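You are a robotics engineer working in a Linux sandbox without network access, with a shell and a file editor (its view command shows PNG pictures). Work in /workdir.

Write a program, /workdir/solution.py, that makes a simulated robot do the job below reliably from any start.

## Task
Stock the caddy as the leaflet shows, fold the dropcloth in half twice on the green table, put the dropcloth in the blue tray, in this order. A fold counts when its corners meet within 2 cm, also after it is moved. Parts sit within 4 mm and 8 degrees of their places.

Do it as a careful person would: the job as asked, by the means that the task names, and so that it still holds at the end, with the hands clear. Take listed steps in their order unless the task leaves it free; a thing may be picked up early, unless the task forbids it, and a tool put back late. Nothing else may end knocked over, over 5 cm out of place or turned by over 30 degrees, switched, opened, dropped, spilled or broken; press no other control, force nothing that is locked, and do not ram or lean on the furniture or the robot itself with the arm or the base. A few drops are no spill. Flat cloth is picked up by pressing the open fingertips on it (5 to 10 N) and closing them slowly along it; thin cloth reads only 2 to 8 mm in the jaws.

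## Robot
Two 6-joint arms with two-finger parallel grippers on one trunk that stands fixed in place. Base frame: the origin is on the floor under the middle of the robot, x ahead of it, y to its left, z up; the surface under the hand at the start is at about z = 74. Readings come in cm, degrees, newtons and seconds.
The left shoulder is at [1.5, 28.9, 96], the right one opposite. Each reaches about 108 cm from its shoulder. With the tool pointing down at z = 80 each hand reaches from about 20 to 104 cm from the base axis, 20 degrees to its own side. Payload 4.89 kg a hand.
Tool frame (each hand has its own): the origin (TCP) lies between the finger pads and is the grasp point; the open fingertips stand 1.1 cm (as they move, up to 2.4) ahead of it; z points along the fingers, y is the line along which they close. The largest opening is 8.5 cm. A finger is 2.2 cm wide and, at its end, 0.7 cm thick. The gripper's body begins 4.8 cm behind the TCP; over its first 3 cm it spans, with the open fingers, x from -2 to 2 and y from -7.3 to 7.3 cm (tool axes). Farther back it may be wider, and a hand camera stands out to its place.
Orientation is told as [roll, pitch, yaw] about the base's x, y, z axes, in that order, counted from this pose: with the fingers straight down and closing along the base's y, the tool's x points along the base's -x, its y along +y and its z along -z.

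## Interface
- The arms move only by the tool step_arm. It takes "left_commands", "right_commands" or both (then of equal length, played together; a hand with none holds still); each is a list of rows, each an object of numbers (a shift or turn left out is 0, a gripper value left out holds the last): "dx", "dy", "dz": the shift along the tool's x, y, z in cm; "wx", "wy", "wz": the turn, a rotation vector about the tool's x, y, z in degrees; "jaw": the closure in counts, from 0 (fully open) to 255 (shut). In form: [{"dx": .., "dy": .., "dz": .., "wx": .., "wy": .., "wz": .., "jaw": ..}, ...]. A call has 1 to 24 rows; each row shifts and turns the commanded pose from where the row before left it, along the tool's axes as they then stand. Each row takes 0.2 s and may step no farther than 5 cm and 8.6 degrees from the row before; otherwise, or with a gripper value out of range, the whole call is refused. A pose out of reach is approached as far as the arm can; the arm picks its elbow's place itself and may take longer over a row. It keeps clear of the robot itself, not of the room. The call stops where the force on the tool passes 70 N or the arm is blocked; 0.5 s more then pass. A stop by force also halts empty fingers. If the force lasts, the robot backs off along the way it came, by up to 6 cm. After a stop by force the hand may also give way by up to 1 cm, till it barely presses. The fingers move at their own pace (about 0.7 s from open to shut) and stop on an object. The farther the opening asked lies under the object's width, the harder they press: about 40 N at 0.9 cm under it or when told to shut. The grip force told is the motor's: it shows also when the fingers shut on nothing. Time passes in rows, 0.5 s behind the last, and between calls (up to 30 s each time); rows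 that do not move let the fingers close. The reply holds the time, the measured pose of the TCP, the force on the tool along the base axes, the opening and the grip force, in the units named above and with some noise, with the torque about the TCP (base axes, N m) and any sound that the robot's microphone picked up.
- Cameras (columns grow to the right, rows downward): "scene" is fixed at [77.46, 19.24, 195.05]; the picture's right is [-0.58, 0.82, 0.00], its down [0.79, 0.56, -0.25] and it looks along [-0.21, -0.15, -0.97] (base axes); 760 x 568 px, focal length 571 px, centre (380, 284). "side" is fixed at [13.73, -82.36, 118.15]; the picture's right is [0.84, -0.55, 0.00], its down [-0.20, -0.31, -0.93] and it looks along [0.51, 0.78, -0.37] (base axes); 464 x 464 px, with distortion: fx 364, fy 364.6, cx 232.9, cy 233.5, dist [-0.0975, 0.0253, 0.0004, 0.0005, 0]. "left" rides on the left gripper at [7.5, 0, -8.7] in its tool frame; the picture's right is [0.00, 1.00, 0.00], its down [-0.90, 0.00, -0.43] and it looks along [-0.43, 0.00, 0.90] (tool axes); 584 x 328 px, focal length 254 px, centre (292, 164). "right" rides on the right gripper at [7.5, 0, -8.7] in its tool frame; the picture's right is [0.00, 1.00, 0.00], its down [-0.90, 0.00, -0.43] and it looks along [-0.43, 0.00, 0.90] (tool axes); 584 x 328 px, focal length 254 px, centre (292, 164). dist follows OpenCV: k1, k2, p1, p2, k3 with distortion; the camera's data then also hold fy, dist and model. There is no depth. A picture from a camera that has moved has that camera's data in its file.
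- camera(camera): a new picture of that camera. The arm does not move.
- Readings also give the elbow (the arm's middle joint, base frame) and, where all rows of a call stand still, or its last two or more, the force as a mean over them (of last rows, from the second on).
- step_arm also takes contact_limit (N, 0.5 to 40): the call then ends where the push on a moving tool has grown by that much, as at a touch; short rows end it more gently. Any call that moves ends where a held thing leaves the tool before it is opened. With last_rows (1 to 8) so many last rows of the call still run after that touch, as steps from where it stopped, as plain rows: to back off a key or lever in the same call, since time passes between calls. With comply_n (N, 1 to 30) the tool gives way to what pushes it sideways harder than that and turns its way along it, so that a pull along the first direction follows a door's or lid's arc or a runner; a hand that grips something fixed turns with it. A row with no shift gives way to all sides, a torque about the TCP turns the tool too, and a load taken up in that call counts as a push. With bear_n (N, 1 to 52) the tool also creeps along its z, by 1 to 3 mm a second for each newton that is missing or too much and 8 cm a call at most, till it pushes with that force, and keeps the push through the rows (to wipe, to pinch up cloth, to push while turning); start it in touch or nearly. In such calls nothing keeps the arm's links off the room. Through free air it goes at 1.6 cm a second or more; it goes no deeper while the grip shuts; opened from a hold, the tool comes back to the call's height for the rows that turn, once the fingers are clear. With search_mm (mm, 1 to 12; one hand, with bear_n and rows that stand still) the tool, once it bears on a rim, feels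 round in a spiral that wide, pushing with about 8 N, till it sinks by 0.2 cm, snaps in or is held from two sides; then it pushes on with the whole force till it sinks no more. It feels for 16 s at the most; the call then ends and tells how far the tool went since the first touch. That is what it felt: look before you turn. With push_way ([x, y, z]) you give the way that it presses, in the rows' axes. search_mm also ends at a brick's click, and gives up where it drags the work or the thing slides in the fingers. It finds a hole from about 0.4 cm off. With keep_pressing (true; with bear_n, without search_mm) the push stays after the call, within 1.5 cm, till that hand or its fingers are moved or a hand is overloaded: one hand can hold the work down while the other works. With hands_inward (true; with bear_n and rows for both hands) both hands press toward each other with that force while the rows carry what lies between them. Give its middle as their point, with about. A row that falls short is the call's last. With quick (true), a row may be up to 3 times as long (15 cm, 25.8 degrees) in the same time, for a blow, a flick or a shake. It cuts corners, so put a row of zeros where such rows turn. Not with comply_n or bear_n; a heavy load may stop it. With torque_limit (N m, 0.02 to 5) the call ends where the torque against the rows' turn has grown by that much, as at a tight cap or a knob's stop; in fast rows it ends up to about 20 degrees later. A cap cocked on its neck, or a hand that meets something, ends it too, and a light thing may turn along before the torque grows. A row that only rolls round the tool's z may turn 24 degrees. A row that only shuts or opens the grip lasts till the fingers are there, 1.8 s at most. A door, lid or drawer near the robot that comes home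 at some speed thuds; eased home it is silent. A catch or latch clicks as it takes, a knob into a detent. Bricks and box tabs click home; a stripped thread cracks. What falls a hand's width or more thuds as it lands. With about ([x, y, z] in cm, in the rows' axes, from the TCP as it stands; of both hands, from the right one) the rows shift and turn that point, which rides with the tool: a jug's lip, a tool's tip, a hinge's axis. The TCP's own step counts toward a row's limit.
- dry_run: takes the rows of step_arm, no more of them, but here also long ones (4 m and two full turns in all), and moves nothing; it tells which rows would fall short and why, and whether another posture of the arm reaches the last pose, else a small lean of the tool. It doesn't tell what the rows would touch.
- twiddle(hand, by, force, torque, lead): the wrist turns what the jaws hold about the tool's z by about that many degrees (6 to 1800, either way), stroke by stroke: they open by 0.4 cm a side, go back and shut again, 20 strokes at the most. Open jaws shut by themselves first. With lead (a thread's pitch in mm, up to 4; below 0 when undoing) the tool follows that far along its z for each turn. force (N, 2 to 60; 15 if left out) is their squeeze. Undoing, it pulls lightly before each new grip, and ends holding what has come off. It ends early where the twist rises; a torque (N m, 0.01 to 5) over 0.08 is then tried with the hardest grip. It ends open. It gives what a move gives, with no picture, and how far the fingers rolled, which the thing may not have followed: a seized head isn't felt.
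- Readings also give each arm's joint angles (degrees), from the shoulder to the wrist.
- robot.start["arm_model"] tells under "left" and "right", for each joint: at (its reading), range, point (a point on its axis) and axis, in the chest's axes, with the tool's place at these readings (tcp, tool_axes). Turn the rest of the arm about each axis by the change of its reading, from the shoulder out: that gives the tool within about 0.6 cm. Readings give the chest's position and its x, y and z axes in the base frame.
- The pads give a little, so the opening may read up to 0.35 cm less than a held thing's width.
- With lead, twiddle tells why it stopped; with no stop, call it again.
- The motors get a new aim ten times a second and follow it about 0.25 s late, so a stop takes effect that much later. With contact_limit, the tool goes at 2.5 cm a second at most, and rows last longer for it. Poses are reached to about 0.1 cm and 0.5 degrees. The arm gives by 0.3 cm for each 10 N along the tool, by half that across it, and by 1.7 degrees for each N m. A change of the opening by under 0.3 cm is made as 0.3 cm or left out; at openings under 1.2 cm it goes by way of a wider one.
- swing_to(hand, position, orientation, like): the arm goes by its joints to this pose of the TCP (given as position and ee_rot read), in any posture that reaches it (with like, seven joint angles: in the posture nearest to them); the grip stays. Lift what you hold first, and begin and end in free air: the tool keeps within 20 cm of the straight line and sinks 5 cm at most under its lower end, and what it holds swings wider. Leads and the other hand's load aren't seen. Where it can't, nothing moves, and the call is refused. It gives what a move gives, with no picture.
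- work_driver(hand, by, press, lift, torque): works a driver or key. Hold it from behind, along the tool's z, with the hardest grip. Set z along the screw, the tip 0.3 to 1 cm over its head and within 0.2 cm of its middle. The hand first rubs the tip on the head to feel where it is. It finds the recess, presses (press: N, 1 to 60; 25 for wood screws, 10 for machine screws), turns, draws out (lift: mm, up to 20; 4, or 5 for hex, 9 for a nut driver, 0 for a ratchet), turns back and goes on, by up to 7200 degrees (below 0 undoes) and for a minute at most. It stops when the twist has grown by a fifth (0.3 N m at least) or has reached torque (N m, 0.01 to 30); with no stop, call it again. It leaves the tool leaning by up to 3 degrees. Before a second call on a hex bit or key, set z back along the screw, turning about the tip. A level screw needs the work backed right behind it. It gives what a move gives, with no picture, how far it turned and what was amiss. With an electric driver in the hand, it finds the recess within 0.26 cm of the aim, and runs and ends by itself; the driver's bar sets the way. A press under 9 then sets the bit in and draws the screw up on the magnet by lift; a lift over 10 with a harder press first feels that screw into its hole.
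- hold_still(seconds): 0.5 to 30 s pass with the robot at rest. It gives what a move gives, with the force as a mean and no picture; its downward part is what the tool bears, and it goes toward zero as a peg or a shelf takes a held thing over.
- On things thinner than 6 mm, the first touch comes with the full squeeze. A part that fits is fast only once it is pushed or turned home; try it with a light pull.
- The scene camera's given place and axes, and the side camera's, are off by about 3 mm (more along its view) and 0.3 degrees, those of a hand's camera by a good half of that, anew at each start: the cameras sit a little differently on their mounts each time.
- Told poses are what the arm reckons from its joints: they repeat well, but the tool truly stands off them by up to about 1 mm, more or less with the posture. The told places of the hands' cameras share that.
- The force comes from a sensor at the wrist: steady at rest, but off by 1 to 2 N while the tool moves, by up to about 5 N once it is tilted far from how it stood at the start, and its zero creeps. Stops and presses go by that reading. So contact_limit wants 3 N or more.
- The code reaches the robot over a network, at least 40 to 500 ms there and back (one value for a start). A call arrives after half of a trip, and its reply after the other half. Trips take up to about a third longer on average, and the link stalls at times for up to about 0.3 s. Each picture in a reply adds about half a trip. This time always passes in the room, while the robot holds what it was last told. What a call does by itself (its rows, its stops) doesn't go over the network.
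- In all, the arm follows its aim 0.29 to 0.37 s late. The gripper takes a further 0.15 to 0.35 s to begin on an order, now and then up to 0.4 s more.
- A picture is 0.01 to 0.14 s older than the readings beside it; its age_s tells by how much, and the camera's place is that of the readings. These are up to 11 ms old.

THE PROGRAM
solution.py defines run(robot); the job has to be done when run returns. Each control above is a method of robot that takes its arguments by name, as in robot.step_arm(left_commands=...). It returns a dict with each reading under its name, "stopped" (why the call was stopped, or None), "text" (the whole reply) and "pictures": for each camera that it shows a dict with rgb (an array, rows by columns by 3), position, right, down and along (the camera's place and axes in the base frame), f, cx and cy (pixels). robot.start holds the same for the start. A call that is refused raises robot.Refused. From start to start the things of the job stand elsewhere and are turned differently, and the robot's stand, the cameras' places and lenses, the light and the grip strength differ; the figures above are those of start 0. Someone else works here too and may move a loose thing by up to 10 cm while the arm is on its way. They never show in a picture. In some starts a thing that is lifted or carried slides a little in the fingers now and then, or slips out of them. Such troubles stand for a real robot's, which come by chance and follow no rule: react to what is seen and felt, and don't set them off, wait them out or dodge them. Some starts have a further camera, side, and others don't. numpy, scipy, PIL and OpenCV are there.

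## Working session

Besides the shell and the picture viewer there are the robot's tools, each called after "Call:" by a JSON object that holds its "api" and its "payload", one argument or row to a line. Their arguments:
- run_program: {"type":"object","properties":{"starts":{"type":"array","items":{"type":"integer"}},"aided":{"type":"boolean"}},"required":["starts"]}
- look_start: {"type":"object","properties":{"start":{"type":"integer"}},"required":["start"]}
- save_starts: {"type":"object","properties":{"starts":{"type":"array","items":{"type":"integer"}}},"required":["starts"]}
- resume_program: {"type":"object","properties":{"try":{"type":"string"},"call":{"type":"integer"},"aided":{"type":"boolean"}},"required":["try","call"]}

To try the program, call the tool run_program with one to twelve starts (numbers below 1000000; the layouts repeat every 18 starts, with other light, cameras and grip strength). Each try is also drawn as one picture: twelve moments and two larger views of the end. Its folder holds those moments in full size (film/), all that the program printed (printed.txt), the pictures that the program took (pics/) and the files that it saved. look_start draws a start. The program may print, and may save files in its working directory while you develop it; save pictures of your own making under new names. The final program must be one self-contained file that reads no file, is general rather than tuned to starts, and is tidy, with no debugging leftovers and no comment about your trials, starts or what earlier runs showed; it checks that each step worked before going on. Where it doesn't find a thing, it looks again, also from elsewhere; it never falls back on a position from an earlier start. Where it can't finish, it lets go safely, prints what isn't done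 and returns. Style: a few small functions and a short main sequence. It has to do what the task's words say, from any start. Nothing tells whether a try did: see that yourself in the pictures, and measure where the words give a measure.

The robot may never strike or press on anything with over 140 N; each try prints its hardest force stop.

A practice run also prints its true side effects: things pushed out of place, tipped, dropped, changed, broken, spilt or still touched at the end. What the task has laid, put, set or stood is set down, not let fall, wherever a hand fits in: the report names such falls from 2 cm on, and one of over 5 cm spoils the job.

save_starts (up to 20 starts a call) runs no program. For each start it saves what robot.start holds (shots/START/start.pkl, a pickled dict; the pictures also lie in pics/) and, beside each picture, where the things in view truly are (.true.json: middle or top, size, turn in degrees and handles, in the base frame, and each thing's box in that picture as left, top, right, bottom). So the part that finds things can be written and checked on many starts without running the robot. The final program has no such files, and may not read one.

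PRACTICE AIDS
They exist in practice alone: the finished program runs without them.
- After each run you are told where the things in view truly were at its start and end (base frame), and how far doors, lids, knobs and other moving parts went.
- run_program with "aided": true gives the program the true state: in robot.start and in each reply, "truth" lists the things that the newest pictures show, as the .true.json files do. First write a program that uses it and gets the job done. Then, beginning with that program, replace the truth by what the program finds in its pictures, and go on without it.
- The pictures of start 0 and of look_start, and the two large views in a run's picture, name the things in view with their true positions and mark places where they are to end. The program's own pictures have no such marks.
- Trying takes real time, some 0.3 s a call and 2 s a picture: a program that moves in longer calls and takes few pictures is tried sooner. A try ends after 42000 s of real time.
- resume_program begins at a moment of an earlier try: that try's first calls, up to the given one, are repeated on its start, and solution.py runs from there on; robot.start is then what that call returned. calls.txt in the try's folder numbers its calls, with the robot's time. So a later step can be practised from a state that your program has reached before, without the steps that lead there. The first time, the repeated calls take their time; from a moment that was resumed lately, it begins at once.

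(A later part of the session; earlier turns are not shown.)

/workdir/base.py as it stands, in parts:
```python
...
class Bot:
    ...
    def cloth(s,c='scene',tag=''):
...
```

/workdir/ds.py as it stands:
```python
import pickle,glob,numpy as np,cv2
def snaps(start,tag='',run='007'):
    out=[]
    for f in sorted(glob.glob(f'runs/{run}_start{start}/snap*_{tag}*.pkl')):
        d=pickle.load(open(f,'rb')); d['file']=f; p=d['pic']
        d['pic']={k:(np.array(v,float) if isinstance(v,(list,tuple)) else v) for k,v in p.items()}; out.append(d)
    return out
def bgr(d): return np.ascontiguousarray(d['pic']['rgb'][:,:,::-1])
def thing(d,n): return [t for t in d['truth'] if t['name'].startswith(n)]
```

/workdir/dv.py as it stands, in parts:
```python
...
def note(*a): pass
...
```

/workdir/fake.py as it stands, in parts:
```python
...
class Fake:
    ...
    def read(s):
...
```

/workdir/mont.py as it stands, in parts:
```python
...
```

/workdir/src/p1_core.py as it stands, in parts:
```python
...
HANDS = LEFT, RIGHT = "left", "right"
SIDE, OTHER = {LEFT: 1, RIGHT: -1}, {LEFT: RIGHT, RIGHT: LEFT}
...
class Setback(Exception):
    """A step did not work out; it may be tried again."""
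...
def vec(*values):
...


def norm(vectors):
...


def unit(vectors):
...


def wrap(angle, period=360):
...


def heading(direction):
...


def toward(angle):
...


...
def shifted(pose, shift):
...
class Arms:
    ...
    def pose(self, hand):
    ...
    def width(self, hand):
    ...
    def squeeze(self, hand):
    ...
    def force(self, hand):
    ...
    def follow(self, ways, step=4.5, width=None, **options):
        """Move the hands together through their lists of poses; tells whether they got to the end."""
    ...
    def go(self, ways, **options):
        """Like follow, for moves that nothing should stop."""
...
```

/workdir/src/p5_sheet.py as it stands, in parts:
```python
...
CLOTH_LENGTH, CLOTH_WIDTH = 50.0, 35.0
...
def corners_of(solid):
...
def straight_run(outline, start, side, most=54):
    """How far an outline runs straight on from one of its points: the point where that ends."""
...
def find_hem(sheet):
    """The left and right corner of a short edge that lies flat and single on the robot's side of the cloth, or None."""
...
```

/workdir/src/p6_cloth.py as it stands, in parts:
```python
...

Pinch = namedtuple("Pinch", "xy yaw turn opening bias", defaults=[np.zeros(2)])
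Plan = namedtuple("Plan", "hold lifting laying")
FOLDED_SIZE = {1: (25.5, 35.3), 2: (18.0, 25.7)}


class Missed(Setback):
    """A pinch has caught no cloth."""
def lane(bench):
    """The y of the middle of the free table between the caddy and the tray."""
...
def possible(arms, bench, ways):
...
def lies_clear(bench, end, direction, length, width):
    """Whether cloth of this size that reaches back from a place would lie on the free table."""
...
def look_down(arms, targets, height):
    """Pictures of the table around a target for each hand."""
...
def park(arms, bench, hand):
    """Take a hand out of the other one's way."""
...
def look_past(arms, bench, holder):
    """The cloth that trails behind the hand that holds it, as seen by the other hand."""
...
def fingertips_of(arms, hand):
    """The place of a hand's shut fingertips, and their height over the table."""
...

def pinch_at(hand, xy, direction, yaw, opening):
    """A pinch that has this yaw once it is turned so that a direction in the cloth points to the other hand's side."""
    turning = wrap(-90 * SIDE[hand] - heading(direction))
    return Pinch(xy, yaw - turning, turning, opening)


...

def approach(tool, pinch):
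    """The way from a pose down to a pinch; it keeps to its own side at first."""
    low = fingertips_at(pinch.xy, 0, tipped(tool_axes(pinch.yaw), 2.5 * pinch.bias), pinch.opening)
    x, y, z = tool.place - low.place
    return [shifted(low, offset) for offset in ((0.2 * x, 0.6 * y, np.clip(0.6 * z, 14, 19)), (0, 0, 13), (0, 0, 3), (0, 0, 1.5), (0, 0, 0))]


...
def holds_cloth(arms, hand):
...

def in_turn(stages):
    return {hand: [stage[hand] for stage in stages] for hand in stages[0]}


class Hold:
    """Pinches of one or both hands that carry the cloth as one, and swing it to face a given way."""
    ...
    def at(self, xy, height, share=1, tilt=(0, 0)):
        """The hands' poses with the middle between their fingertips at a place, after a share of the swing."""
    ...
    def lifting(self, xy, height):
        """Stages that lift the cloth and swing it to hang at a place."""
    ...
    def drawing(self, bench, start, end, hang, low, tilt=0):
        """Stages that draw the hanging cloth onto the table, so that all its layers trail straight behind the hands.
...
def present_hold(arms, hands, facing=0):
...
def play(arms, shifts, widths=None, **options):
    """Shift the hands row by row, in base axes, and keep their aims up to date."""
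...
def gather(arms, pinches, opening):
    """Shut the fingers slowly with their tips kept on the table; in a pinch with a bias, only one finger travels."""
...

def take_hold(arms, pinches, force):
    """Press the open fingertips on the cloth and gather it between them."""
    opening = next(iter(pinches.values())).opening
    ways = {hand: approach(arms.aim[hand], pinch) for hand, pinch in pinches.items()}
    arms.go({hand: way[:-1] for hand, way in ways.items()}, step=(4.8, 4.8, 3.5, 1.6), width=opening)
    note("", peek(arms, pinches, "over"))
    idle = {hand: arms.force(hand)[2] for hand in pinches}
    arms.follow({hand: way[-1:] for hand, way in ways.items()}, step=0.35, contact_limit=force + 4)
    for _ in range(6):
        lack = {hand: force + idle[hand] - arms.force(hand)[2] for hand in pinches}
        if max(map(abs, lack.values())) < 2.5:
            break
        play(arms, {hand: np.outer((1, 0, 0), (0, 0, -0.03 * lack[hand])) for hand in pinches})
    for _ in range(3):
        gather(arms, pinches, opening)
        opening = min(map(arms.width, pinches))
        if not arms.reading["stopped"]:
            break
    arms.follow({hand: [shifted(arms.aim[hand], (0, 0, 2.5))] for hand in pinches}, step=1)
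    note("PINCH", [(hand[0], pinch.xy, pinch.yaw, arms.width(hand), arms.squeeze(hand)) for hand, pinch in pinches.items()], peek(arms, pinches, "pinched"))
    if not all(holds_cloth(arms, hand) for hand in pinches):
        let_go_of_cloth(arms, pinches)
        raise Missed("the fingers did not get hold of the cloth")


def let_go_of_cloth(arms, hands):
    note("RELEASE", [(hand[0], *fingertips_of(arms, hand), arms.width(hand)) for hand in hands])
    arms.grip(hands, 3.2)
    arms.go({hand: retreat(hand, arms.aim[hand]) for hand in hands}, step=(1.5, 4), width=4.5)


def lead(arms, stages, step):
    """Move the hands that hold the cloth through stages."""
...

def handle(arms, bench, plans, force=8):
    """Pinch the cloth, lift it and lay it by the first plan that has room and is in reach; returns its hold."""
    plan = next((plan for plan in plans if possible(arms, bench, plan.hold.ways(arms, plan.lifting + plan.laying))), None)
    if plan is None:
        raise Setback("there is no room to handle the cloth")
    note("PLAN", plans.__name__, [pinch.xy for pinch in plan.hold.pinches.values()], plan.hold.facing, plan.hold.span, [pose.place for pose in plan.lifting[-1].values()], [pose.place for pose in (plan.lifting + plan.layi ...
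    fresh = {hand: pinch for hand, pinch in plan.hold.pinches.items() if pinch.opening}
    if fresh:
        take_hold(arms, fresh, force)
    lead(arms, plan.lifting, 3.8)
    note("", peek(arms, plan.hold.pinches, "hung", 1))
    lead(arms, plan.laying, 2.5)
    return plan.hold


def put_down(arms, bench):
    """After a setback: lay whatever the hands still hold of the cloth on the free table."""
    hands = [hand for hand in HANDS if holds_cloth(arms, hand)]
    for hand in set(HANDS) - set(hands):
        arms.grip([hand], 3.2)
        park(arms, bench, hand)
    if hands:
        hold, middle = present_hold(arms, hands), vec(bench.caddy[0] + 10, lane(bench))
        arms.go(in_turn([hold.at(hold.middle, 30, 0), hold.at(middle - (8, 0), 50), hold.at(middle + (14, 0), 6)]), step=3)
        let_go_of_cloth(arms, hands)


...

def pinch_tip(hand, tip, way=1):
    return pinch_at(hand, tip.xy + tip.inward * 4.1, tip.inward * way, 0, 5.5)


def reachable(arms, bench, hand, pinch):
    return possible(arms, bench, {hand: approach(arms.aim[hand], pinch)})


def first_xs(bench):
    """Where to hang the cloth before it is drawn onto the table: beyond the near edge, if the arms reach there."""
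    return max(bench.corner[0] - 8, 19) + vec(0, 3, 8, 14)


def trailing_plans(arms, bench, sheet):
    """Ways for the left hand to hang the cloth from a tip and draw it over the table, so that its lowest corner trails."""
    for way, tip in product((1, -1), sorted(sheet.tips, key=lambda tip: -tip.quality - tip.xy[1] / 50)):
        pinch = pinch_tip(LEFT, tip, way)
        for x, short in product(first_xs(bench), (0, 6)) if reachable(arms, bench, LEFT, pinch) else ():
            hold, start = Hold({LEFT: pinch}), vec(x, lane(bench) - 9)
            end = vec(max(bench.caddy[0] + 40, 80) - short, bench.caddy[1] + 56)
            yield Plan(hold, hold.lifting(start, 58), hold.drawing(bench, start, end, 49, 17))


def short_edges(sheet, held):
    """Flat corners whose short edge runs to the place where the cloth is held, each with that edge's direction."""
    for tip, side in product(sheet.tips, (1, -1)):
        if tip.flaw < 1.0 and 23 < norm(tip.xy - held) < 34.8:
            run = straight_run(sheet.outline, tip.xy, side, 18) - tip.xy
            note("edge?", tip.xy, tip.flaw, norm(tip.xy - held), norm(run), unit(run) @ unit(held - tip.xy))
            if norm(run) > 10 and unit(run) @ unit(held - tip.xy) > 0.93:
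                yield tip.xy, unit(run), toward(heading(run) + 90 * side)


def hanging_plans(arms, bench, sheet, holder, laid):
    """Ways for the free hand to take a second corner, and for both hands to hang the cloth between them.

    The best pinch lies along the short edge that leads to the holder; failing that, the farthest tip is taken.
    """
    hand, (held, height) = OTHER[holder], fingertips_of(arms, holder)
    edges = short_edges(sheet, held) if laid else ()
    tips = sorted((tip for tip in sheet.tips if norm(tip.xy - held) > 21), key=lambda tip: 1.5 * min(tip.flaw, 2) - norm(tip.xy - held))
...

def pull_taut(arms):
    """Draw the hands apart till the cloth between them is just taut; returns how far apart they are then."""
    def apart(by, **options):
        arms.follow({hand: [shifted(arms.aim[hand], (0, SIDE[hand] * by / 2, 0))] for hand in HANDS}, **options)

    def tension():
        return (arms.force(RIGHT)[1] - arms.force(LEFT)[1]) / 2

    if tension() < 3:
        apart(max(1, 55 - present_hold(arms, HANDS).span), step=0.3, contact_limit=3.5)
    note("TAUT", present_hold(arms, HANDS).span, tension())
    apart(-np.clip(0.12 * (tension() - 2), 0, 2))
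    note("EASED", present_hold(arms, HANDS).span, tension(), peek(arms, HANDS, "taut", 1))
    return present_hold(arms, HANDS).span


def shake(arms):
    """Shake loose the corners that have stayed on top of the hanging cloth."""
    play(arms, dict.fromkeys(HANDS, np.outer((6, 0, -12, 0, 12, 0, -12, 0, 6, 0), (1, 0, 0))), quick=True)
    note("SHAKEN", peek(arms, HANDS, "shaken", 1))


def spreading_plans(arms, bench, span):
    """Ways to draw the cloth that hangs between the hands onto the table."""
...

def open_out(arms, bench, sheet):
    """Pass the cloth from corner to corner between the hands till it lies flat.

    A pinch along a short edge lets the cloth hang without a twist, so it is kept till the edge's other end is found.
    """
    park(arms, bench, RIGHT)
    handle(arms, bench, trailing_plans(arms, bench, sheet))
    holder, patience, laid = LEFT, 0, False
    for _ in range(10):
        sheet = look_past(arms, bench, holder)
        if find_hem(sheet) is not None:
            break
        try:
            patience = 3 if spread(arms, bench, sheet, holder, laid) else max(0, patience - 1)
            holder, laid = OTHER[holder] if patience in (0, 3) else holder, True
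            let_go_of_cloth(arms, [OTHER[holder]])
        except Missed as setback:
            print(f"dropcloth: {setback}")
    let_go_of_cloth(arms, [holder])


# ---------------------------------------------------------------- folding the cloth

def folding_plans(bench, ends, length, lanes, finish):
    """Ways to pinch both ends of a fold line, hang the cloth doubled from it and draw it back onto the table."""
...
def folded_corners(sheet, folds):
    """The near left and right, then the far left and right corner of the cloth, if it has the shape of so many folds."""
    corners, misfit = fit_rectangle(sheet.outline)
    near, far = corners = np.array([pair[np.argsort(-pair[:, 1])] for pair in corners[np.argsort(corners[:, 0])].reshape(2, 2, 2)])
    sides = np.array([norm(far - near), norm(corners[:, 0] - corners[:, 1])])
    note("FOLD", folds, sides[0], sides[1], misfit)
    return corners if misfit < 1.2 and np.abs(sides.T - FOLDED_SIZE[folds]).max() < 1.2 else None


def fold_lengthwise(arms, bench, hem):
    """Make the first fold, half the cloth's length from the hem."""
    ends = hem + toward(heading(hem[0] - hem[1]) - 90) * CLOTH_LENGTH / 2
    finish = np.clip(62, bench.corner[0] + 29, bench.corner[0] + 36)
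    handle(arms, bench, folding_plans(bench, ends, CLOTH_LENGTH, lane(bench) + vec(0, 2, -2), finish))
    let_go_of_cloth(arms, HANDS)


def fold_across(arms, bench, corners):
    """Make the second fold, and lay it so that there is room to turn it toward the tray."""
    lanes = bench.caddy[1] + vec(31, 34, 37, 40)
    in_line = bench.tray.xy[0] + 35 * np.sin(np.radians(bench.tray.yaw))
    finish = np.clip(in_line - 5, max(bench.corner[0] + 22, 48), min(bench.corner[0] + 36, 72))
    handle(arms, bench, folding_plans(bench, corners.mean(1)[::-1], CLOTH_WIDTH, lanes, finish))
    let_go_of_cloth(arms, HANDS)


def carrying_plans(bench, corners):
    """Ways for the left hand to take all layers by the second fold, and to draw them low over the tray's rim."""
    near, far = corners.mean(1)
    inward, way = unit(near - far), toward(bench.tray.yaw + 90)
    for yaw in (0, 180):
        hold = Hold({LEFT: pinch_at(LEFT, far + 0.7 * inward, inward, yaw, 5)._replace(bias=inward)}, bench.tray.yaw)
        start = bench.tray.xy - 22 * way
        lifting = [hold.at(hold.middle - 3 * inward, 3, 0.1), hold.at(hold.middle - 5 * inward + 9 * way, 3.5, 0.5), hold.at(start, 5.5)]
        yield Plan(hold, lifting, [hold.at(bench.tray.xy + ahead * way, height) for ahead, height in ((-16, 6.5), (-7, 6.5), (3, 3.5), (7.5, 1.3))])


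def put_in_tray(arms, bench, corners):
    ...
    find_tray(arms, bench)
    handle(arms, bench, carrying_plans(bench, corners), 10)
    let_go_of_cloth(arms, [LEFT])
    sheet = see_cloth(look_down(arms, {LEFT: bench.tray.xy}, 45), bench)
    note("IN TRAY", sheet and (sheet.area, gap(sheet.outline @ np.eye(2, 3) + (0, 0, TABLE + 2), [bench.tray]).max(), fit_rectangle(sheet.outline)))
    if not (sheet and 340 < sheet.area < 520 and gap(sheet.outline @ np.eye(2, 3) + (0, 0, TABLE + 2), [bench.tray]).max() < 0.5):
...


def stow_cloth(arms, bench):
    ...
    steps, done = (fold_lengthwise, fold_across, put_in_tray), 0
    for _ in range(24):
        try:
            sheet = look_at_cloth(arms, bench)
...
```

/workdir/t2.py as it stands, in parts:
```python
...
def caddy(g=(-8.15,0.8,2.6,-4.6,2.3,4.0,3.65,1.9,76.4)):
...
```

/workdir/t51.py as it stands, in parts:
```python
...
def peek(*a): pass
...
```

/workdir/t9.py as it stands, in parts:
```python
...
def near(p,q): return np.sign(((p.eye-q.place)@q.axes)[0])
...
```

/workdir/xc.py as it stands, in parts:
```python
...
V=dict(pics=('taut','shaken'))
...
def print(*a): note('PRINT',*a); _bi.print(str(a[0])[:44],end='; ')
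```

```bash
cd /workdir; cat t54.py; grep -n -A14 "PLAN folding_plans" runs/026_start120/log.txt | grep -v snap | grep -v CLOTH | cut -c1-190 | head -50; echo; grep -n -A14 "PLAN folding_plans" runs/026_start117/log.txt | grep -v snap | grep -v CLOTH | cut -c1-190 | head -14
```

```text
import re,sys,glob
for f in sorted(sum([glob.glob(f'runs/{r}_start*/log.txt') for r in sys.argv[1:]],[])):
    L=open(f).read().split('\n')
    for i,l in enumerate(L):
        if l.startswith('PINCH'):
            ms=re.findall(r'\((\w) \[[^\]]*\] \S+ (\S+) ([\d.]+)\)',l)
            if len(ms)==2 or any(float(m[2])<20 for m in ms):
                print(f[5:18],l[:110])
                j=i
                while 'PLAN' not in L[j] and i-j<30: j-=1
                for k in range(j,i):
                    m=re.match(r'  > (\w+) (\w) (\d+) \[(.*?)\] .* F \[(.*?)\] w (\S+) (\S+) t (\S+) \d+ ?(.*)',L[k])
                    if m and m.group(1) in('play','take_hold') and m.group(3) not in('19','20','18','17','16','21'): print('     ',m.group(1)[:4],m.group(2),m.group(3),m.group(4).split()[-1],'F',m.group(5),'w',m.group(6),m.group(7),m.group(8),m.group(9)[:40])
357:PLAN folding_plans ([73.75 13.08] [ 77.19 -18.19]) 0 31.86 ([ 32.59   8.97 103.97] [ 32.59 -22.88 103.97]) ([70.64  8.97 77.44] [ 70.64 -22.88  77.44])
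358-  > take_hold l 19 [73.8, 13.09, 77.64] [-0.1, 0.0, 96.3] F [0.1, -0.4, -0.8] w 5.04 0.0 t 458.6 3266 
359-  > take_hold r 19 [77.01, -18.15, 77.58] [-0.5, 0.1, -83.9] F [0.0, 0.1, 0.3] w 5.04 0.1 t 458.6 3266 
363- 
364-  > take_hold l 5 [73.8, 13.07, 76.28] [-0.1, 0.0, 96.3] F [0.2, -0.2, 1.9] w 5.04 0.9 t 460.9 3279 
365-  > take_hold r 5 [77.04, -18.1, 76.36] [-0.2, 0.1, -83.9] F [-0.8, -1.4, 5.0] w 5.08 0.2 t 460.9 3279 
366-  > play l 3 [73.82, 13.06, 76.26] [-0.1, 0.0, 96.3] F [-0.5, 0.1, 6.1] w 5.08 0.2 t 463.1 3299 
367-  > play r 3 [77.04, -18.11, 76.35] [0.0, 0.1, -83.9] F [-0.3, -0.8, 7.4] w 5.04 0.2 t 463.1 3299 
368-  > play l 12 [73.85, 13.04, 76.58] [0.0, -0.1, 96.3] F [-0.6, -0.3, 5.2] w 0.48 2.3 t 472.2 3419 
369-  > play r 12 [77.13, -18.07, 76.92] [0.0, -0.2, -83.9] F [-1.3, 0.0, 13.5] w 0.64 23.5 t 472.2 3419 
370-  > take_hold l 3 [73.74, 13.1, 78.82] [0.0, -0.1, 96.3] F [0.0, 0.8, -0.5] w 0.24 29.2 t 474.4 3453 
371-  > take_hold r 3 [77.01, -18.09, 78.77] [0.0, 0.0, -83.9] F [-0.3, -0.7, -0.7] w 0.24 11.2 t 474.4 3453 
--
637:PLAN folding_plans ([73.11 14.52] [ 78.53 -16.92]) 0 32.30 ([ 32.59   9.2  103.97] [ 32.59 -23.11 103.97]) ([70.64  9.2  77.44] [ 70.64 -23.11  77.44])
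638-  > take_hold l 19 [73.05, 14.43, 77.63] [0.3, 0.2, 99.6] F [-0.3, -0.4, 0.1] w 5.04 0.0 t 814.1 7503 
639-  > take_hold r 19 [78.58, -16.85, 77.67] [-0.1, -0.1, -80.0] F [0.4, 0.2, 0.5] w 5.04 0.1 t 814.1 7503 
643- 
644-  > take_hold l 5 [73.05, 14.43, 76.29] [0.2, 0.3, 99.6] F [-0.2, 0.4, 1.9] w 5.04 0.4 t 816.3 7518 
645-  > take_hold r 5 [78.55, -16.89, 76.34] [0.0, -0.1, -80.0] F [-0.3, -1.1, 1.4] w 5.08 0.6 t 816.3 7518 
646-  > play l 3 [73.06, 14.43, 76.26] [0.1, 0.3, 99.6] F [-0.9, 0.7, 6.3] w 5.08 0.6 t 817.7 7533 
647-  > play r 3 [78.56, -16.89, 76.32] [0.0, -0.1, -80.0] F [-1.4, -1.2, 5.2] w 5.08 0.4 t 817.7 7533 
648-  > play l 3 [73.06, 14.43, 76.26] [0.1, 0.3, 99.6] F [-0.6, 0.6, 5.9] w 5.08 0.8 t 819.1 7549 
649-  > play r 3 [78.58, -16.88, 76.31] [0.0, -0.1, -80.0] F [-2.1, -1.2, 7.5] w 5.12 1.4 t 819.1 7549 
650-  > play l 12 [73.12, 14.41, 76.76] [0.2, 0.3, 99.6] F [-1.9, 0.1, 11.0] w 0.72 16.7 t 825.3 7634 
651-  > play r 12 [78.65, -16.85, 76.66] [0.3, -0.4, -80.0] F [2.0, 0.0, 8.4] w 0.24 28.6 t 825.3 7634 

353:PLAN folding_plans ([68.86 23.02] [73.23 -8.39]) 0 32.12 ([ 27.67  17.48 103.97] [ 27.67 -14.64 103.97]) ([65.71 17.48 77.44] [ 65.71 -14.64  77.44])
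354-  > take_hold l 19 [68.97, 23.11, 77.55] [-0.2, 0.2, 97.9] F [1.0, -0.8, 0.3] w 5.03 0.0 t 472.6 3303 
355-  > take_hold r 19 [73.2, -8.29, 77.57] [0.0, 0.2, -82.1] F [-0.8, -0.6, 0.0] w 5.03 0.0 t 472.6 3303 
359- 
360-  > take_hold l 5 [69.0, 23.12, 76.25] [-0.2, 0.2, 97.9] F [-0.5, -1.0, 4.3] w 5.07 0.9 t 475.1 3319 
361-  > take_hold r 5 [73.2, -8.26, 76.29] [0.0, 0.1, -82.1] F [-0.4, -0.5, 2.8] w 5.03 0.6 t 475.1 3319 
362-  > play l 3 [69.01, 23.11, 76.24] [-0.2, 0.2, 97.9] F [-1.4, -0.8, 6.3] w 5.07 1.3 t 476.5 3333 
363-  > play r 3 [73.21, -8.26, 76.27] [0.0, 0.1, -82.1] F [-0.8, -0.4, 5.9] w 5.03 0.4 t 476.5 3333 
364-  > play l 12 [69.04, 23.13, 76.58] [-0.5, 0.1, 98.0] F [-0.5, 0.2, 6.0] w 0.35 4.0 t 487.2 3479 
365-  > play r 12 [73.23, -8.28, 76.6] [0.3, -0.1, -82.1] F [1.1, 1.0, 5.2] w 0.23 37.8 t 487.2 3479 
366-  > take_hold l 3 [68.92, 23.13, 78.68] [-0.5, 0.1, 98.0] F [-0.1, 0.1, -1.0] w 0.23 37.8 t 489.6 3517 
367-  > take_hold r 3 [73.17, -8.29, 78.75] [0.1, -0.1, -82.1] F [0.0, 0.1, -0.5] w 0.23 38.0 t 489.6 3517 
--
393:PLAN folding_plans ([64.21  1.24] [42.51  1.11]) 0 22.10 ([27.67  4.01 96.47] [ 27.67 -18.09  96.47]) ([58.71  4.01 77.44] [ 58.71 -18.09  77.44])
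```

```bash
cd /workdir; cat > t59.py <<'E'
import re,sys,glob,numpy as np
def cl(l): return np.array([list(map(float,m.split())) for m in re.findall(r'\(([-\d. ]+)\)',l)[:4]])
for f in sorted(sum([glob.glob(f'runs/{r}_start*/log.txt') for r in sys.argv[1:]],[])):
    L=open(f).read().split('\n'); st=None
    for i,l in enumerate(L):
        if l.startswith('CLOTH state'): c=cl(l)
        if l.startswith('STATE'):
            if st=='p': print('   ->',l)
            st=l.startswith('STATE 0 True')
        if l.startswith('PINCH') and st is True:
            st='p'; near=c[np.argsort(c[:,0])[:2],:2]; near=near[np.argsort(-near[:,1])]; u=near[0]-near[1]; W=np.linalg.norm(u); u/=W; v=np.array([u[1],-u[0]])
            out=f[5:18]+' W %.1f'%W
            for k,m in enumerate(re.findall(r'\((\w) \[([^\]]*)\] (\S+) (\S+) ([\d.]+)\)',l)):
                p=np.array(list(map(float,m[1].split())))-near[k]; out+='  %s along %.2f in %.2f'%(m[0],p@v,abs(p@u))
            g=[re.search(r'F (\[.*?\]) w (\S+ \S+)',x).groups() for x in L[i-8:i] if re.match(r'  > play \w 1\d',x)]
            print(out,g,end='')
E
python3 t59.py 026
```

```text
026_start108/ W 35.7  l along 24.96 in 2.07  r along 24.98 in 1.98 [('[0.8, -0.1, 7.0]', '0.48 4.1'), ('[1.9, 0.2, 6.0]', '0.48 3.4')]   -> STATE 1 False ERR1 1.10
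026_start109/ W 35.9  l along 25.20 in 2.11  r along 25.14 in 2.60 [('[-0.4, -1.1, 6.6]', '0.32 5.2'), ('[0.6, 1.3, 5.6]', '0.29 7.8')]   -> STATE 1 True ERR1 0.71
026_start117/ W 35.6  l along 24.85 in 1.64  r along 25.22 in 2.24 [('[-0.5, 0.2, 6.0]', '0.35 4.0'), ('[1.1, 1.0, 5.2]', '0.23 37.8')]   -> STATE 1 True ERR1 0.93
026_start120/ W 35.8  l along 25.23 in 2.45  r along 25.16 in 1.91 [('[-0.6, -0.3, 5.2]', '0.48 2.3'), ('[-1.3, 0.0, 13.5]', '0.64 23.5')]   -> STATE 1 False ERR1 5.04
026_start120/ W 35.6  l along 24.70 in 1.31  r along 25.21 in 2.42 [('[-1.9, 0.1, 11.0]', '0.72 16.7'), ('[2.0, 0.0, 8.4]', '0.24 28.6')]   -> STATE 1 False ERR1 4.86
```

```bash
cd /workdir; for s in 108 109 117 120; do grep -h -A3 "^FOLD" runs/026_start$s/log.txt | grep -E "^FOLD|^STATE" | head -4; done; grep -h "IN TRAY" runs/026_start117/log.txt; cat t58.py | head -30; sed -n 1,60p src/p2_vision.py
```

```text
FOLD 1 [25.41 25.42] [36.6 34.9] 0.55
STATE 1 False ERR1 1.10
FOLD 1 [25.3  25.34] [35.44 35.21] 0.38
STATE 1 True ERR1 0.71
FOLD 2 [17.47 18.11] [25.61 25.6 ] 0.39
STATE 2 True ERR2 0.99
FOLD 1 [25.56 25.85] [35.86 35.57] 0.33
STATE 1 True ERR1 0.93
FOLD 2 [17.96 18.15] [25.98 25.95] 0.31
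STATE 2 True ERR2 1.42
FOLD 1 [25.31 26.94] [38.48 35.61] 2.71
STATE 1 False ERR1 5.04
FOLD 1 [26.79 25.32] [38.05 35.61] 2.41
STATE 1 False ERR1 4.86
IN TRAY (454.06 -2.00 ([[41.3  49.2 ]
exec(open('t32.py').read().split("if __name__")[0])
ims=[]
for run,s in (('026',117),('025',95),('023',95),('024',95)):
    f=sorted(glob.glob(f'runs/{run}_start{s}/snap*look_down*'))[-1]; d=pickle.load(open(f,'rb')); p=P(d); b=bench_at(*LAY[s%18][0][:2])
    sh=see_cloth([p],b); c,m=fit_rectangle(sh.outline); T=np.array(thing(d,'dropcloth')[0]['own_corners'])
    print(run,norm(c-np.roll(c,1,0)),m,'err',norm(T[:,None]-T).max())
    im=draw(p,np.repeat((sh.outline@np.eye(2,3)+(0,0,74.2))[:,None],2,1),s=2)
    for u,v in p.pixels(T): cv2.circle(im,(int(u*2),int(v*2)),3,(255,0,255),1)
    u,v=p.pixels(vec(sh.middle,74))*2; ims.append(cv2.getRectSubPix(im,(480,420),(float(u),float(v))))
cv2.imwrite('v/a.png',np.hstack(ims))

# ---------------------------------------------------------------- pictures

PRIOR_WEIGHT = 2.0


class Picture:
    """A picture from a hand's camera, with the fingers masked out."""

    def __init__(self, data, tool, width):
        self.rgb = np.asarray(data["rgb"], np.float32)
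        self.tool = tool
        self.told = Pose(vec(*data["position"]), np.array([data[k] for k in ("right", "down", "along")]).T)
        self.focal, self.centre = data["f"], vec(data["cx"], data["cy"])
        self.correct(np.zeros(6))
        self.free = np.ones(self.rgb.shape[:2], np.uint8)
        for finger in spread_out(tool, finger_sections(width)):
            for pair in zip(finger, finger[1:]):
                self.hide(np.concatenate(pair))
        self.free = cv2.erode(self.free, np.ones((11, 11), np.uint8))

    def hide(self, corners):
        """Mask out a convex body."""
        cv2.fillConvexPoly(self.free, cv2.convexHull(self.pixels(corners).clip(-2e4, 2e4).astype(np.int32)), 0)

    def correct(self, error):
        """Allow for the camera's shift and turn on its mount."""
        self.eye = self.told.place + self.told.axes @ error[:3]
        self.axes = self.told.axes @ turn(error[3:])
        return self

    def pixels(self, points):
        local = (points - self.eye) @ self.axes
        return self.centre + self.focal * local[..., :2] / np.maximum(local[..., 2:], 0.1)

    def shows(self, points, solids=()):
        """Which points are in the picture and hidden neither by the fingers nor by the solids."""
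        seen = sample(self.free, self.pixels(points), cv2.BORDER_CONSTANT) > 0
        if solids:
            sight = points[:, None] + unit(self.eye - points)[:, None] * np.arange(0.6, 16, 0.4)[:, None]
            seen &= gap(sight, solids).min(1) > 0.15
        return seen

    def colours(self, points):
        return sample(self.rgb, self.pixels(points))


def sample(image, pixels, border=cv2.BORDER_REPLICATE):
    grid = (pixels - 0.5).reshape(len(pixels), -1, 2).astype(np.float32)
    values = cv2.remap(image, grid, None, cv2.INTER_LINEAR, borderMode=border)
    return values.reshape(pixels.shape[:-1] + image.shape[2:])


def level_grid(centre, half, z, cell):
    """Points of a level grid; its rows run along x and its columns along y."""
    x, y = (c + np.arange(-h, h + cell / 2, cell) for c, h in zip(centre, half))
    return np.stack(np.meshgrid(x, y, [z], indexing="ij"), -1)[:, :, 0]


def edge_directions(picture, grid):
```

```bash
cd /workdir; cp src/p6_cloth.py old_p6_v7.py; python3 - <<'E'
s=open('src/p6_cloth.py').read()
def rep(a,b):
    global s
    assert s.count(a)==1,(s.count(a),a); s=s.replace(a,b)
def between(a,b,new):
    global s
    i=s.index(a); j=s.index(b,i); s=s[:i]+new+s[j:]
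rep('''Pinch = namedtuple("Pinch", "xy yaw turn opening bias", defaults=[np.zeros(2)])''','''Pinch = namedtuple("Pinch", "xy yaw turn opening next_turn bias", defaults=[0, np.zeros(2)])''')
rep('''FOLDED_SIZE = {1: (25.5, 35.3), 2: (18.0, 25.7)}
''','''FOLDED_SIZE = {1: (25.25, 35.5), 2: (17.65, 25.4)}
ONE_LAYER = 0.305
''')
between('def pinch_at(','def approach(','''def pinch_at(hand, xy, direction, yaw, opening, next_turn=0):
    """A pinch that has this yaw once it is turned so that a direction in the cloth points to the other hand's side."""
    turning = wrap(-90 * SIDE[hand] - heading(direction))
    return Pinch(xy, yaw - turning, turning, opening, next_turn)


def kept(arms, hand, turning=0):
    """The hold that a hand has already, as a pinch that is to be turned by so much, or else back to no yaw."""
    yaw = wrap(heading(arms.aim[hand].axes[:, 1]) - 90)
    return Pinch(fingertips_of(arms, hand)[0], yaw, -yaw if turning is None else turning - wrap(yaw, 30), 0)


''')
between('def take_hold(','def let_go_of_cloth(','''def press_on(arms, pinches, force):
    """Bring the open fingertips down on the cloth."""
    ways = {hand: approach(arms.aim[hand], pinch) for hand, pinch in pinches.items()}
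    arms.go({hand: way[:-1] for hand, way in ways.items()}, step=(4.8, 4.8, 3.5, 1.6), width=opening_of(pinches))
    note("", peek(arms, pinches, "over"))
    idle = {hand: arms.force(hand)[2] for hand in pinches}
    arms.follow({hand: way[-1:] for hand, way in ways.items()}, step=0.35, contact_limit=force + 4)
    for _ in range(6):
        lack = {hand: force + idle[hand] - arms.force(hand)[2] for hand in pinches}
        if max(map(abs, lack.values())) < 2.5:
            break
        play(arms, {hand: np.outer((1, 0, 0), (0, 0, -0.03 * lack[hand])) for hand in pinches})


def skim(arms, pinches):
    """Gather ever deeper, beginning just over the cloth, till its top layer is caught."""
    level = {hand: arms.aim[hand] for hand in pinches}
    for ease in (0.7, 0.55, 0.4, 0.25, 0):
        arms.go({hand: [shifted(level[hand], (0, 0, lift)) for lift in (1.2, 1.2, 1.2, ease)] for hand in pinches},
                step=0.7, width=opening_of(pinches))
        gather(arms, pinches, opening_of(pinches))
        note("SKIM", ease, [(arms.width(hand), arms.squeeze(hand)) for hand in pinches])
        if all(arms.width(hand) > 0.08 for hand in pinches):
            break


def take_hold(arms, pinches, force=8, top_layer=False, bunch=2.5):
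    """Press the open fingertips on the cloth and gather it between them; they may not close on a thicker bunch."""
    press_on(arms, pinches, force)
    if top_layer:
        skim(arms, pinches)
    else:
        gather(arms, pinches, opening_of(pinches))
    for _ in range(2):
        if arms.reading["stopped"]:
            gather(arms, pinches, min(map(arms.width, pinches)))
    bunched = any(arms.width(hand) > bunch and arms.squeeze(hand) > 10 for hand in pinches)
    arms.follow({hand: [shifted(arms.aim[hand], (0, 0, 2.5 * (not bunched)))] for hand in pinches}, step=1)
    note("PINCH", [(hand[0], pinch.xy, pinch.yaw, arms.width(hand), arms.squeeze(hand)) for hand, pinch in pinches.items()], bunched, peek(arms, pinches, "pinched"))
    if bunched or not all(holds_cloth(arms, hand) for hand in pinches):
        let_go_of_cloth(arms, pinches)
        raise Missed("the fingers did not get a clean hold of it")


''')
rep('''def in_turn(stages):''','''def opening_of(pinches):
    return max(pinch.opening for pinch in pinches.values())


def in_turn(stages):''')
between('def handle(','def put_down(','''def choose(arms, bench, plans):
    """The first plan that has room and is in reach, or None."""
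    return next((plan for plan in plans if possible(arms, bench, plan.hold.ways(arms, plan.lifting + plan.laying))), None)


def handle(arms, plan, **pinching):
    """Pinch the cloth, lift it and lay it as planned."""
    if plan is None:
        raise Setback("there is no room to handle it")
    note("PLAN", V.get("kind"), [pinch.xy for pinch in plan.hold.pinches.values()], plan.hold.facing, plan.hold.span, [pose.place for pose in plan.lifting[-1].values()], [pose.place for pose in (plan.lifting + plan.laying)[-1].values()], [(pinch.yaw + pinch.turn) for pinch in plan.hold.pinches.values()])
    fresh = {hand: pinch for hand, pinch in plan.hold.pinches.items() if pinch.opening}
    if fresh:
        take_hold(arms, fresh, **pinching)
    lead(arms, plan.lifting, 3.8)
    note("", peek(arms, plan.hold.pinches, "hung", 1))
    lead(arms, plan.laying, 2.5)


''')
between('def pinch_tip(','def pull_taut(','''def pinch_tip(hand, tip, way=1):
    return pinch_at(hand, tip.xy + tip.inward * 4.1, tip.inward * way, 0, 5.5)


def within_reach(arms, bench, hand, pinches):
    return (pinch for pinch in pinches if possible(arms, bench, {hand: approach(arms.aim[hand], pinch)}))


def first_xs(bench):
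    """Where to hang the cloth before it is drawn onto the table: beyond the near edge, if the arms reach there."""
    return max(bench.corner[0] - 8, 19) + vec(0, 3, 8, 14)


def first_pinches(sheet):
    """Pinches of the left hand at the cloth's tips, those most like a corner first."""
    tips = sorted(sheet.tips, key=lambda tip: -tip.quality - tip.xy[1] / 50)
    return [pinch_tip(LEFT, tip, way) for way, tip in product((1, -1), tips)]


def far_pinches(hand, sheet, held):
    """Pinches at the tips that lie farthest from the place where the cloth is held."""
    tips = sorted((tip for tip in sheet.tips if norm(tip.xy - held) > 21), key=lambda tip: 1.5 * min(tip.flaw, 2) - norm(tip.xy - held))
    return [pinch_tip(hand, tip, way) for tip, way in product(tips, (1, -1))]


def edge_pinches(hand, sheet, held):
    """Pinches at the flat corners from which an edge runs straight to the place where the cloth is held.

    Each has the yaw that lets the cloth hang from that edge, and the turn that lets it hang from the corner's other edge.
    """
    side = SIDE[hand]
    for tip in sorted(sheet.tips, key=lambda tip: norm(tip.xy - held)):
        run, edge = straight_run(sheet.outline, tip.xy, side, 18) - tip.xy, held - tip.xy
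        note("edge?", tip.xy, tip.flaw, norm(edge), edge[0], norm(run), unit(run) @ unit(edge))
        if tip.flaw < 1 and edge[0] > 12 and norm(run) > 10 and unit(run) @ unit(edge) > 0.93:
            if 20 < norm(edge) < 34.8:
                xy = tip.xy + 1.8 * unit(run) + 3.6 * toward(heading(run) + 90 * side)
                yield from (pinch_at(hand, xy, run, yaw * side, 5, 90 * side) for yaw in (-90, 90))
            elif 34.8 <= norm(edge) < 49:
                slant = toward(heading(tip.inward) - 30 * side)
                yield pinch_at(hand, tip.xy + 4.1 * tip.inward, slant, -150 * side, 5.5, 180 * side)


def trailing_plans(bench, hand, pinches):
    """Ways to hang the cloth from one hand and draw it over the table, so that its lowest corner trails."""
    cx, cy, _ = bench.caddy
    for pinch in pinches:
        for x, short in product(first_xs(bench), (0, 6)):
            hold, start = Hold({hand: pinch}), vec(x, lane(bench) - 9 * SIDE[hand])
            end = vec(max(cx + 40, 80) - short, cy + (56 if hand == LEFT else 36))
            yield Plan(hold, hold.lifting(start, 58), hold.drawing(bench, start, end, 49, 17))


def hanging_plans(arms, bench, holder, turning, pinches):
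    """Ways for the free hand to take a second corner, and for both hands to hang the cloth between them."""
    hand = OTHER[holder]
    for pinch in within_reach(arms, bench, hand, pinches):
        for less, x in product((0, 30) if turning else (0,), (36, 44)):
            hold = Hold({holder: kept(arms, holder, turning - less * SIDE[holder]), hand: pinch}, 0, fingertips_of(arms, holder)[1])
            yield Plan(hold, hold.lifting(vec(max(x, bench.corner[0] + 4), bench.caddy[1] + 45), 50 if hold.span < 36 else 42), [])


''')
between('def shake(','# ---------------------------------------------------------------- folding','''def spreading_plans(arms, bench, span, hand):
    """Ways to draw the cloth that hangs between the hands onto the table; its edge on this hand's side is to lie clear."""
    cx, cy, _ = bench.caddy
    if span > 36:
        hang, low, right = 30, 7, cy + 19
        if hand == LEFT:
            right = np.clip(corners_of(bench.tray)[:, 1].min() - 5 - span, cy + 15, right)
        ends = [(vec(cx + far, right + side + span / 2), 0) for side, far in product((0, 2, 4, 7), (28, 24))]
    else:
        hang, low = 45, 4
        ends = ((vec(far, cy + side), facing) for far, facing, side in product(np.arange(max(cx + 39, 81), cx + 29, -3), (0, 7, 14), range(36, 54, 2))
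                if lies_clear(bench, vec(far, cy + side) - 3 * toward(facing), toward(facing), 38, CLOTH_WIDTH))
    for end, facing in ends:
        hold = present_hold(arms, HANDS, facing)
        for x in first_xs(bench) if possible(arms, bench, in_turn([hold.at(end, 20), hold.at(end, low)])) else ():
            start = end - toward(facing) * (end[0] - x) / toward(facing)[0]
            yield Plan(hold, [hold.at(start, hang + 7)], hold.drawing(bench, start, end, hang, low))


def pass_on(arms, bench, sheet, holder, turning):
    """Spread the cloth between the holder and a new corner, which is then kept; if none lies well, trail it instead.

    Returns the hand that holds it and the turn which that hand needs next, None after trailing.
    """
    hand, held = OTHER[holder], fingertips_of(arms, holder)[0]
    pinches = far_pinches(hand, sheet, held) if turning is None else edge_pinches(hand, sheet, held)
    plan = choose(arms, bench, hanging_plans(arms, bench, holder, turning or 0, pinches))
    if plan is None and turning is not None:
        park(arms, bench, hand)
        handle(arms, choose(arms, bench, trailing_plans(bench, holder, [kept(arms, holder, None)])))
        return holder, None
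    handle(arms, plan)
    handle(arms, choose(arms, bench, spreading_plans(arms, bench, pull_taut(arms), hand)))
    let_go_of_cloth(arms, [holder])
    return hand, plan.hold.pinches[hand].next_turn


def open_out(arms, bench, sheet, folded):
    """Pass the cloth from corner to corner between the hands till it lies flat, or till its layers prove not to part."""
    park(arms, bench, RIGHT)
    pinches = within_reach(arms, bench, LEFT, first_pinches(sheet))
    handle(arms, choose(arms, bench, trailing_plans(bench, LEFT, pinches)), top_layer=folded)
    holder, turning, thick = LEFT, None, 0
    for _ in range(12):
        sheet = look_past(arms, bench, holder)
        thick = thick + 1 if arms.width(holder) > ONE_LAYER else 0
        if find_hem(sheet) is not None or thick > 4:
            break
        try:
            holder, turning = pass_on(arms, bench, sheet, holder, turning)
        except Missed as setback:
            print(f"dropcloth: {setback}")
    let_go_of_cloth(arms, [holder])


''')
between('    near, far = corners = np.array','def fold_lengthwise','''    near, far = corners = np.array([pair[np.argsort(-pair[:, 1])] for pair in corners[np.argsort(corners[:, 0])].reshape(2, 2, 2)])
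    deeper, wider = norm(far - near) - FOLDED_SIZE[folds][0], norm(near[0] - near[1]) - FOLDED_SIZE[folds][1]
    apart = np.hypot(2 * max(deeper.max(), 0), max(wider, 0))
    note("FOLD", folds, norm(far - near), norm(corners[:, 0] - corners[:, 1]), misfit, "apart", apart)
    return corners if misfit < 1.2 and apart < 1.8 and min(*deeper, wider) > -1.1 else None


''')
rep('''    handle(arms, bench, folding_plans(bench, ends, CLOTH_LENGTH, lane(bench) + vec(0, 2, -2), finish))''','''    handle(arms, choose(arms, bench, folding_plans(bench, ends, CLOTH_LENGTH, lane(bench) + vec(0, 2, -2), finish)), bunch=0.55)''')
rep('''    handle(arms, bench, folding_plans(bench, corners.mean(1)[::-1], CLOTH_WIDTH, lanes, finish))''','''    handle(arms, choose(arms, bench, folding_plans(bench, corners.mean(1)[::-1], CLOTH_WIDTH, lanes, finish)))''')
rep('''    for yaw in (0, 180):
        hold = Hold({LEFT: pinch_at(LEFT, far''','''    for last, yaw in product((7.5, 7.2, 6.8), (0, 180)):
        hold = Hold({LEFT: pinch_at(LEFT, far''')
rep("(3, 3.5), (7.5, 1.3))])","(3, 3.5), (last, 1.3))])")
rep("handle(arms, bench, carrying_plans(bench, corners), 10)","handle(arms, choose(arms, bench, carrying_plans(bench, corners)), force=10)")
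rep("look_down(arms, {LEFT: bench.tray.xy}, 45), bench)\n    note(\"IN","look_down(arms, {LEFT: bench.tray.xy + (5, 0)}, 45), bench)\n    note(\"IN")
rep('''    for _ in range(24):
        try:''','''    for attempt in range(24):
        try:''')
rep("open_out(arms, bench, sheet)\n            else","open_out(arms, bench, sheet, attempt > 0)\n            else")
open('src/p6_cloth.py','w').write(s)
E
sed -n '/^def put_in_tray/,$p' src/p6_cloth.py; cat dv.py
```

```text
def put_in_tray(arms, bench, corners):
    park(arms, bench, RIGHT)
    find_tray(arms, bench)
    handle(arms, choose(arms, bench, carrying_plans(bench, corners)), force=10)
    let_go_of_cloth(arms, [LEFT])
    sheet = see_cloth(look_down(arms, {LEFT: bench.tray.xy + (5, 0)}, 45), bench)
    note("IN TRAY", sheet and (sheet.area, gap(sheet.outline @ np.eye(2, 3) + (0, 0, TABLE + 2), [bench.tray]).max(), fit_rectangle(sheet.outline)))
    if not (sheet and 340 < sheet.area < 520 and gap(sheet.outline @ np.eye(2, 3) + (0, 0, TABLE + 2), [bench.tray]).max() < 0.5):
        raise Setback("it does not lie folded in the tray")


def stow_cloth(arms, bench):
    """Open the cloth, fold it twice and put it in the tray; begin again wherever it does not look as it should."""
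    find_tray(arms, bench)
    steps, done = (fold_lengthwise, fold_across, put_in_tray), 0
    for attempt in range(24):
        try:
            sheet = look_at_cloth(arms, bench)
            corners = folded_corners(sheet, done) if done else find_hem(sheet)
            note("STATE", done, corners is not None, score(arms, done))
            if corners is None:
                done = 0
                open_out(arms, bench, sheet, attempt > 0)
            else:
                steps[done](arms, bench, corners)
                done += 1
        except Setback as setback:
            print(f"dropcloth: {setback}")
            put_down(arms, bench)
        if done == len(steps):
            return
    raise Unfinished("the dropcloth is not folded and in the tray")
import glob
def note(*a): pass
for f in sorted(glob.glob('/workdir/src/p[1-8]*.py')): exec(compile(open(f).read(),f,'exec'))
from ds import *
from mont import mont
import time
np.set_printoptions(precision=2,suppress=True,linewidth=200)
def P(d,err=None): return Picture(d['pic'],Pose(*d['tcp']),d['w']).correct(d.get('err',np.zeros(6)) if err is None else err)
def draw(pic,edges,solids=(),gain=1,s=2,col=(0,0,255),im=None):
    if im is None: im=cv2.resize((np.clip(pic.rgb[:,:,::-1]*gain/255,0,1)**0.7*255).astype(np.uint8),None,fx=s,fy=s,interpolation=cv2.INTER_CUBIC)
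    for u,v in pic.pixels(edges[pic.shows(edges[:,0],solids),0]): cv2.circle(im,(int(u*s*16-8),int(v*s*16-8)),10,col,-1,cv2.LINE_AA,4)
    return im
def bench_at(cx,cy): return Bench(vec(cx,cy,0),vec(cx-13.4,cy-19.9),vec(cx+35.8,cy+3),[])
def show_sheet(pics,bench,sheet=None,c=None,half=(30,36),cell=0.15,marks=()):
    grid=level_grid(bench.corner+(30,62),half,TABLE+0.2,cell)
    acc=np.zeros(grid.shape); n=np.zeros(grid.shape[:2])
    for p in pics:
        s=p.shows(grid); acc+=p.colours(grid)*s[...,None]; n+=s
    im=np.ascontiguousarray((acc/np.maximum(n,1)[...,None]).astype(np.uint8)[:,:,::-1])
    px=lambda xy:tuple(int(v) for v in ((xy[:2]-grid[0,0,:2])/cell)[::-1])
    if sheet:
        for q in sheet.outline[::3]: cv2.circle(im,px(q),0,(0,0,255))
        for t in sheet.tips: cv2.line(im,px(t.xy),px(t.xy+3*t.inward),(255,0,0),1); cv2.putText(im,'%d'%(t.quality*100),px(t.xy-2*t.inward),0,0.4,(0,255,255))
        cv2.putText(im,'%d %s'%(sheet.area,sheet.whole),(4,14),0,0.45,(255,255,255))
    if c is not None:
        for k,q in enumerate(c): cv2.circle(im,px(vec(*q)),3,(255,0,255),1)
    for q in marks: cv2.circle(im,px(vec(*q)),6,(0,255,0),2)
    return im
```

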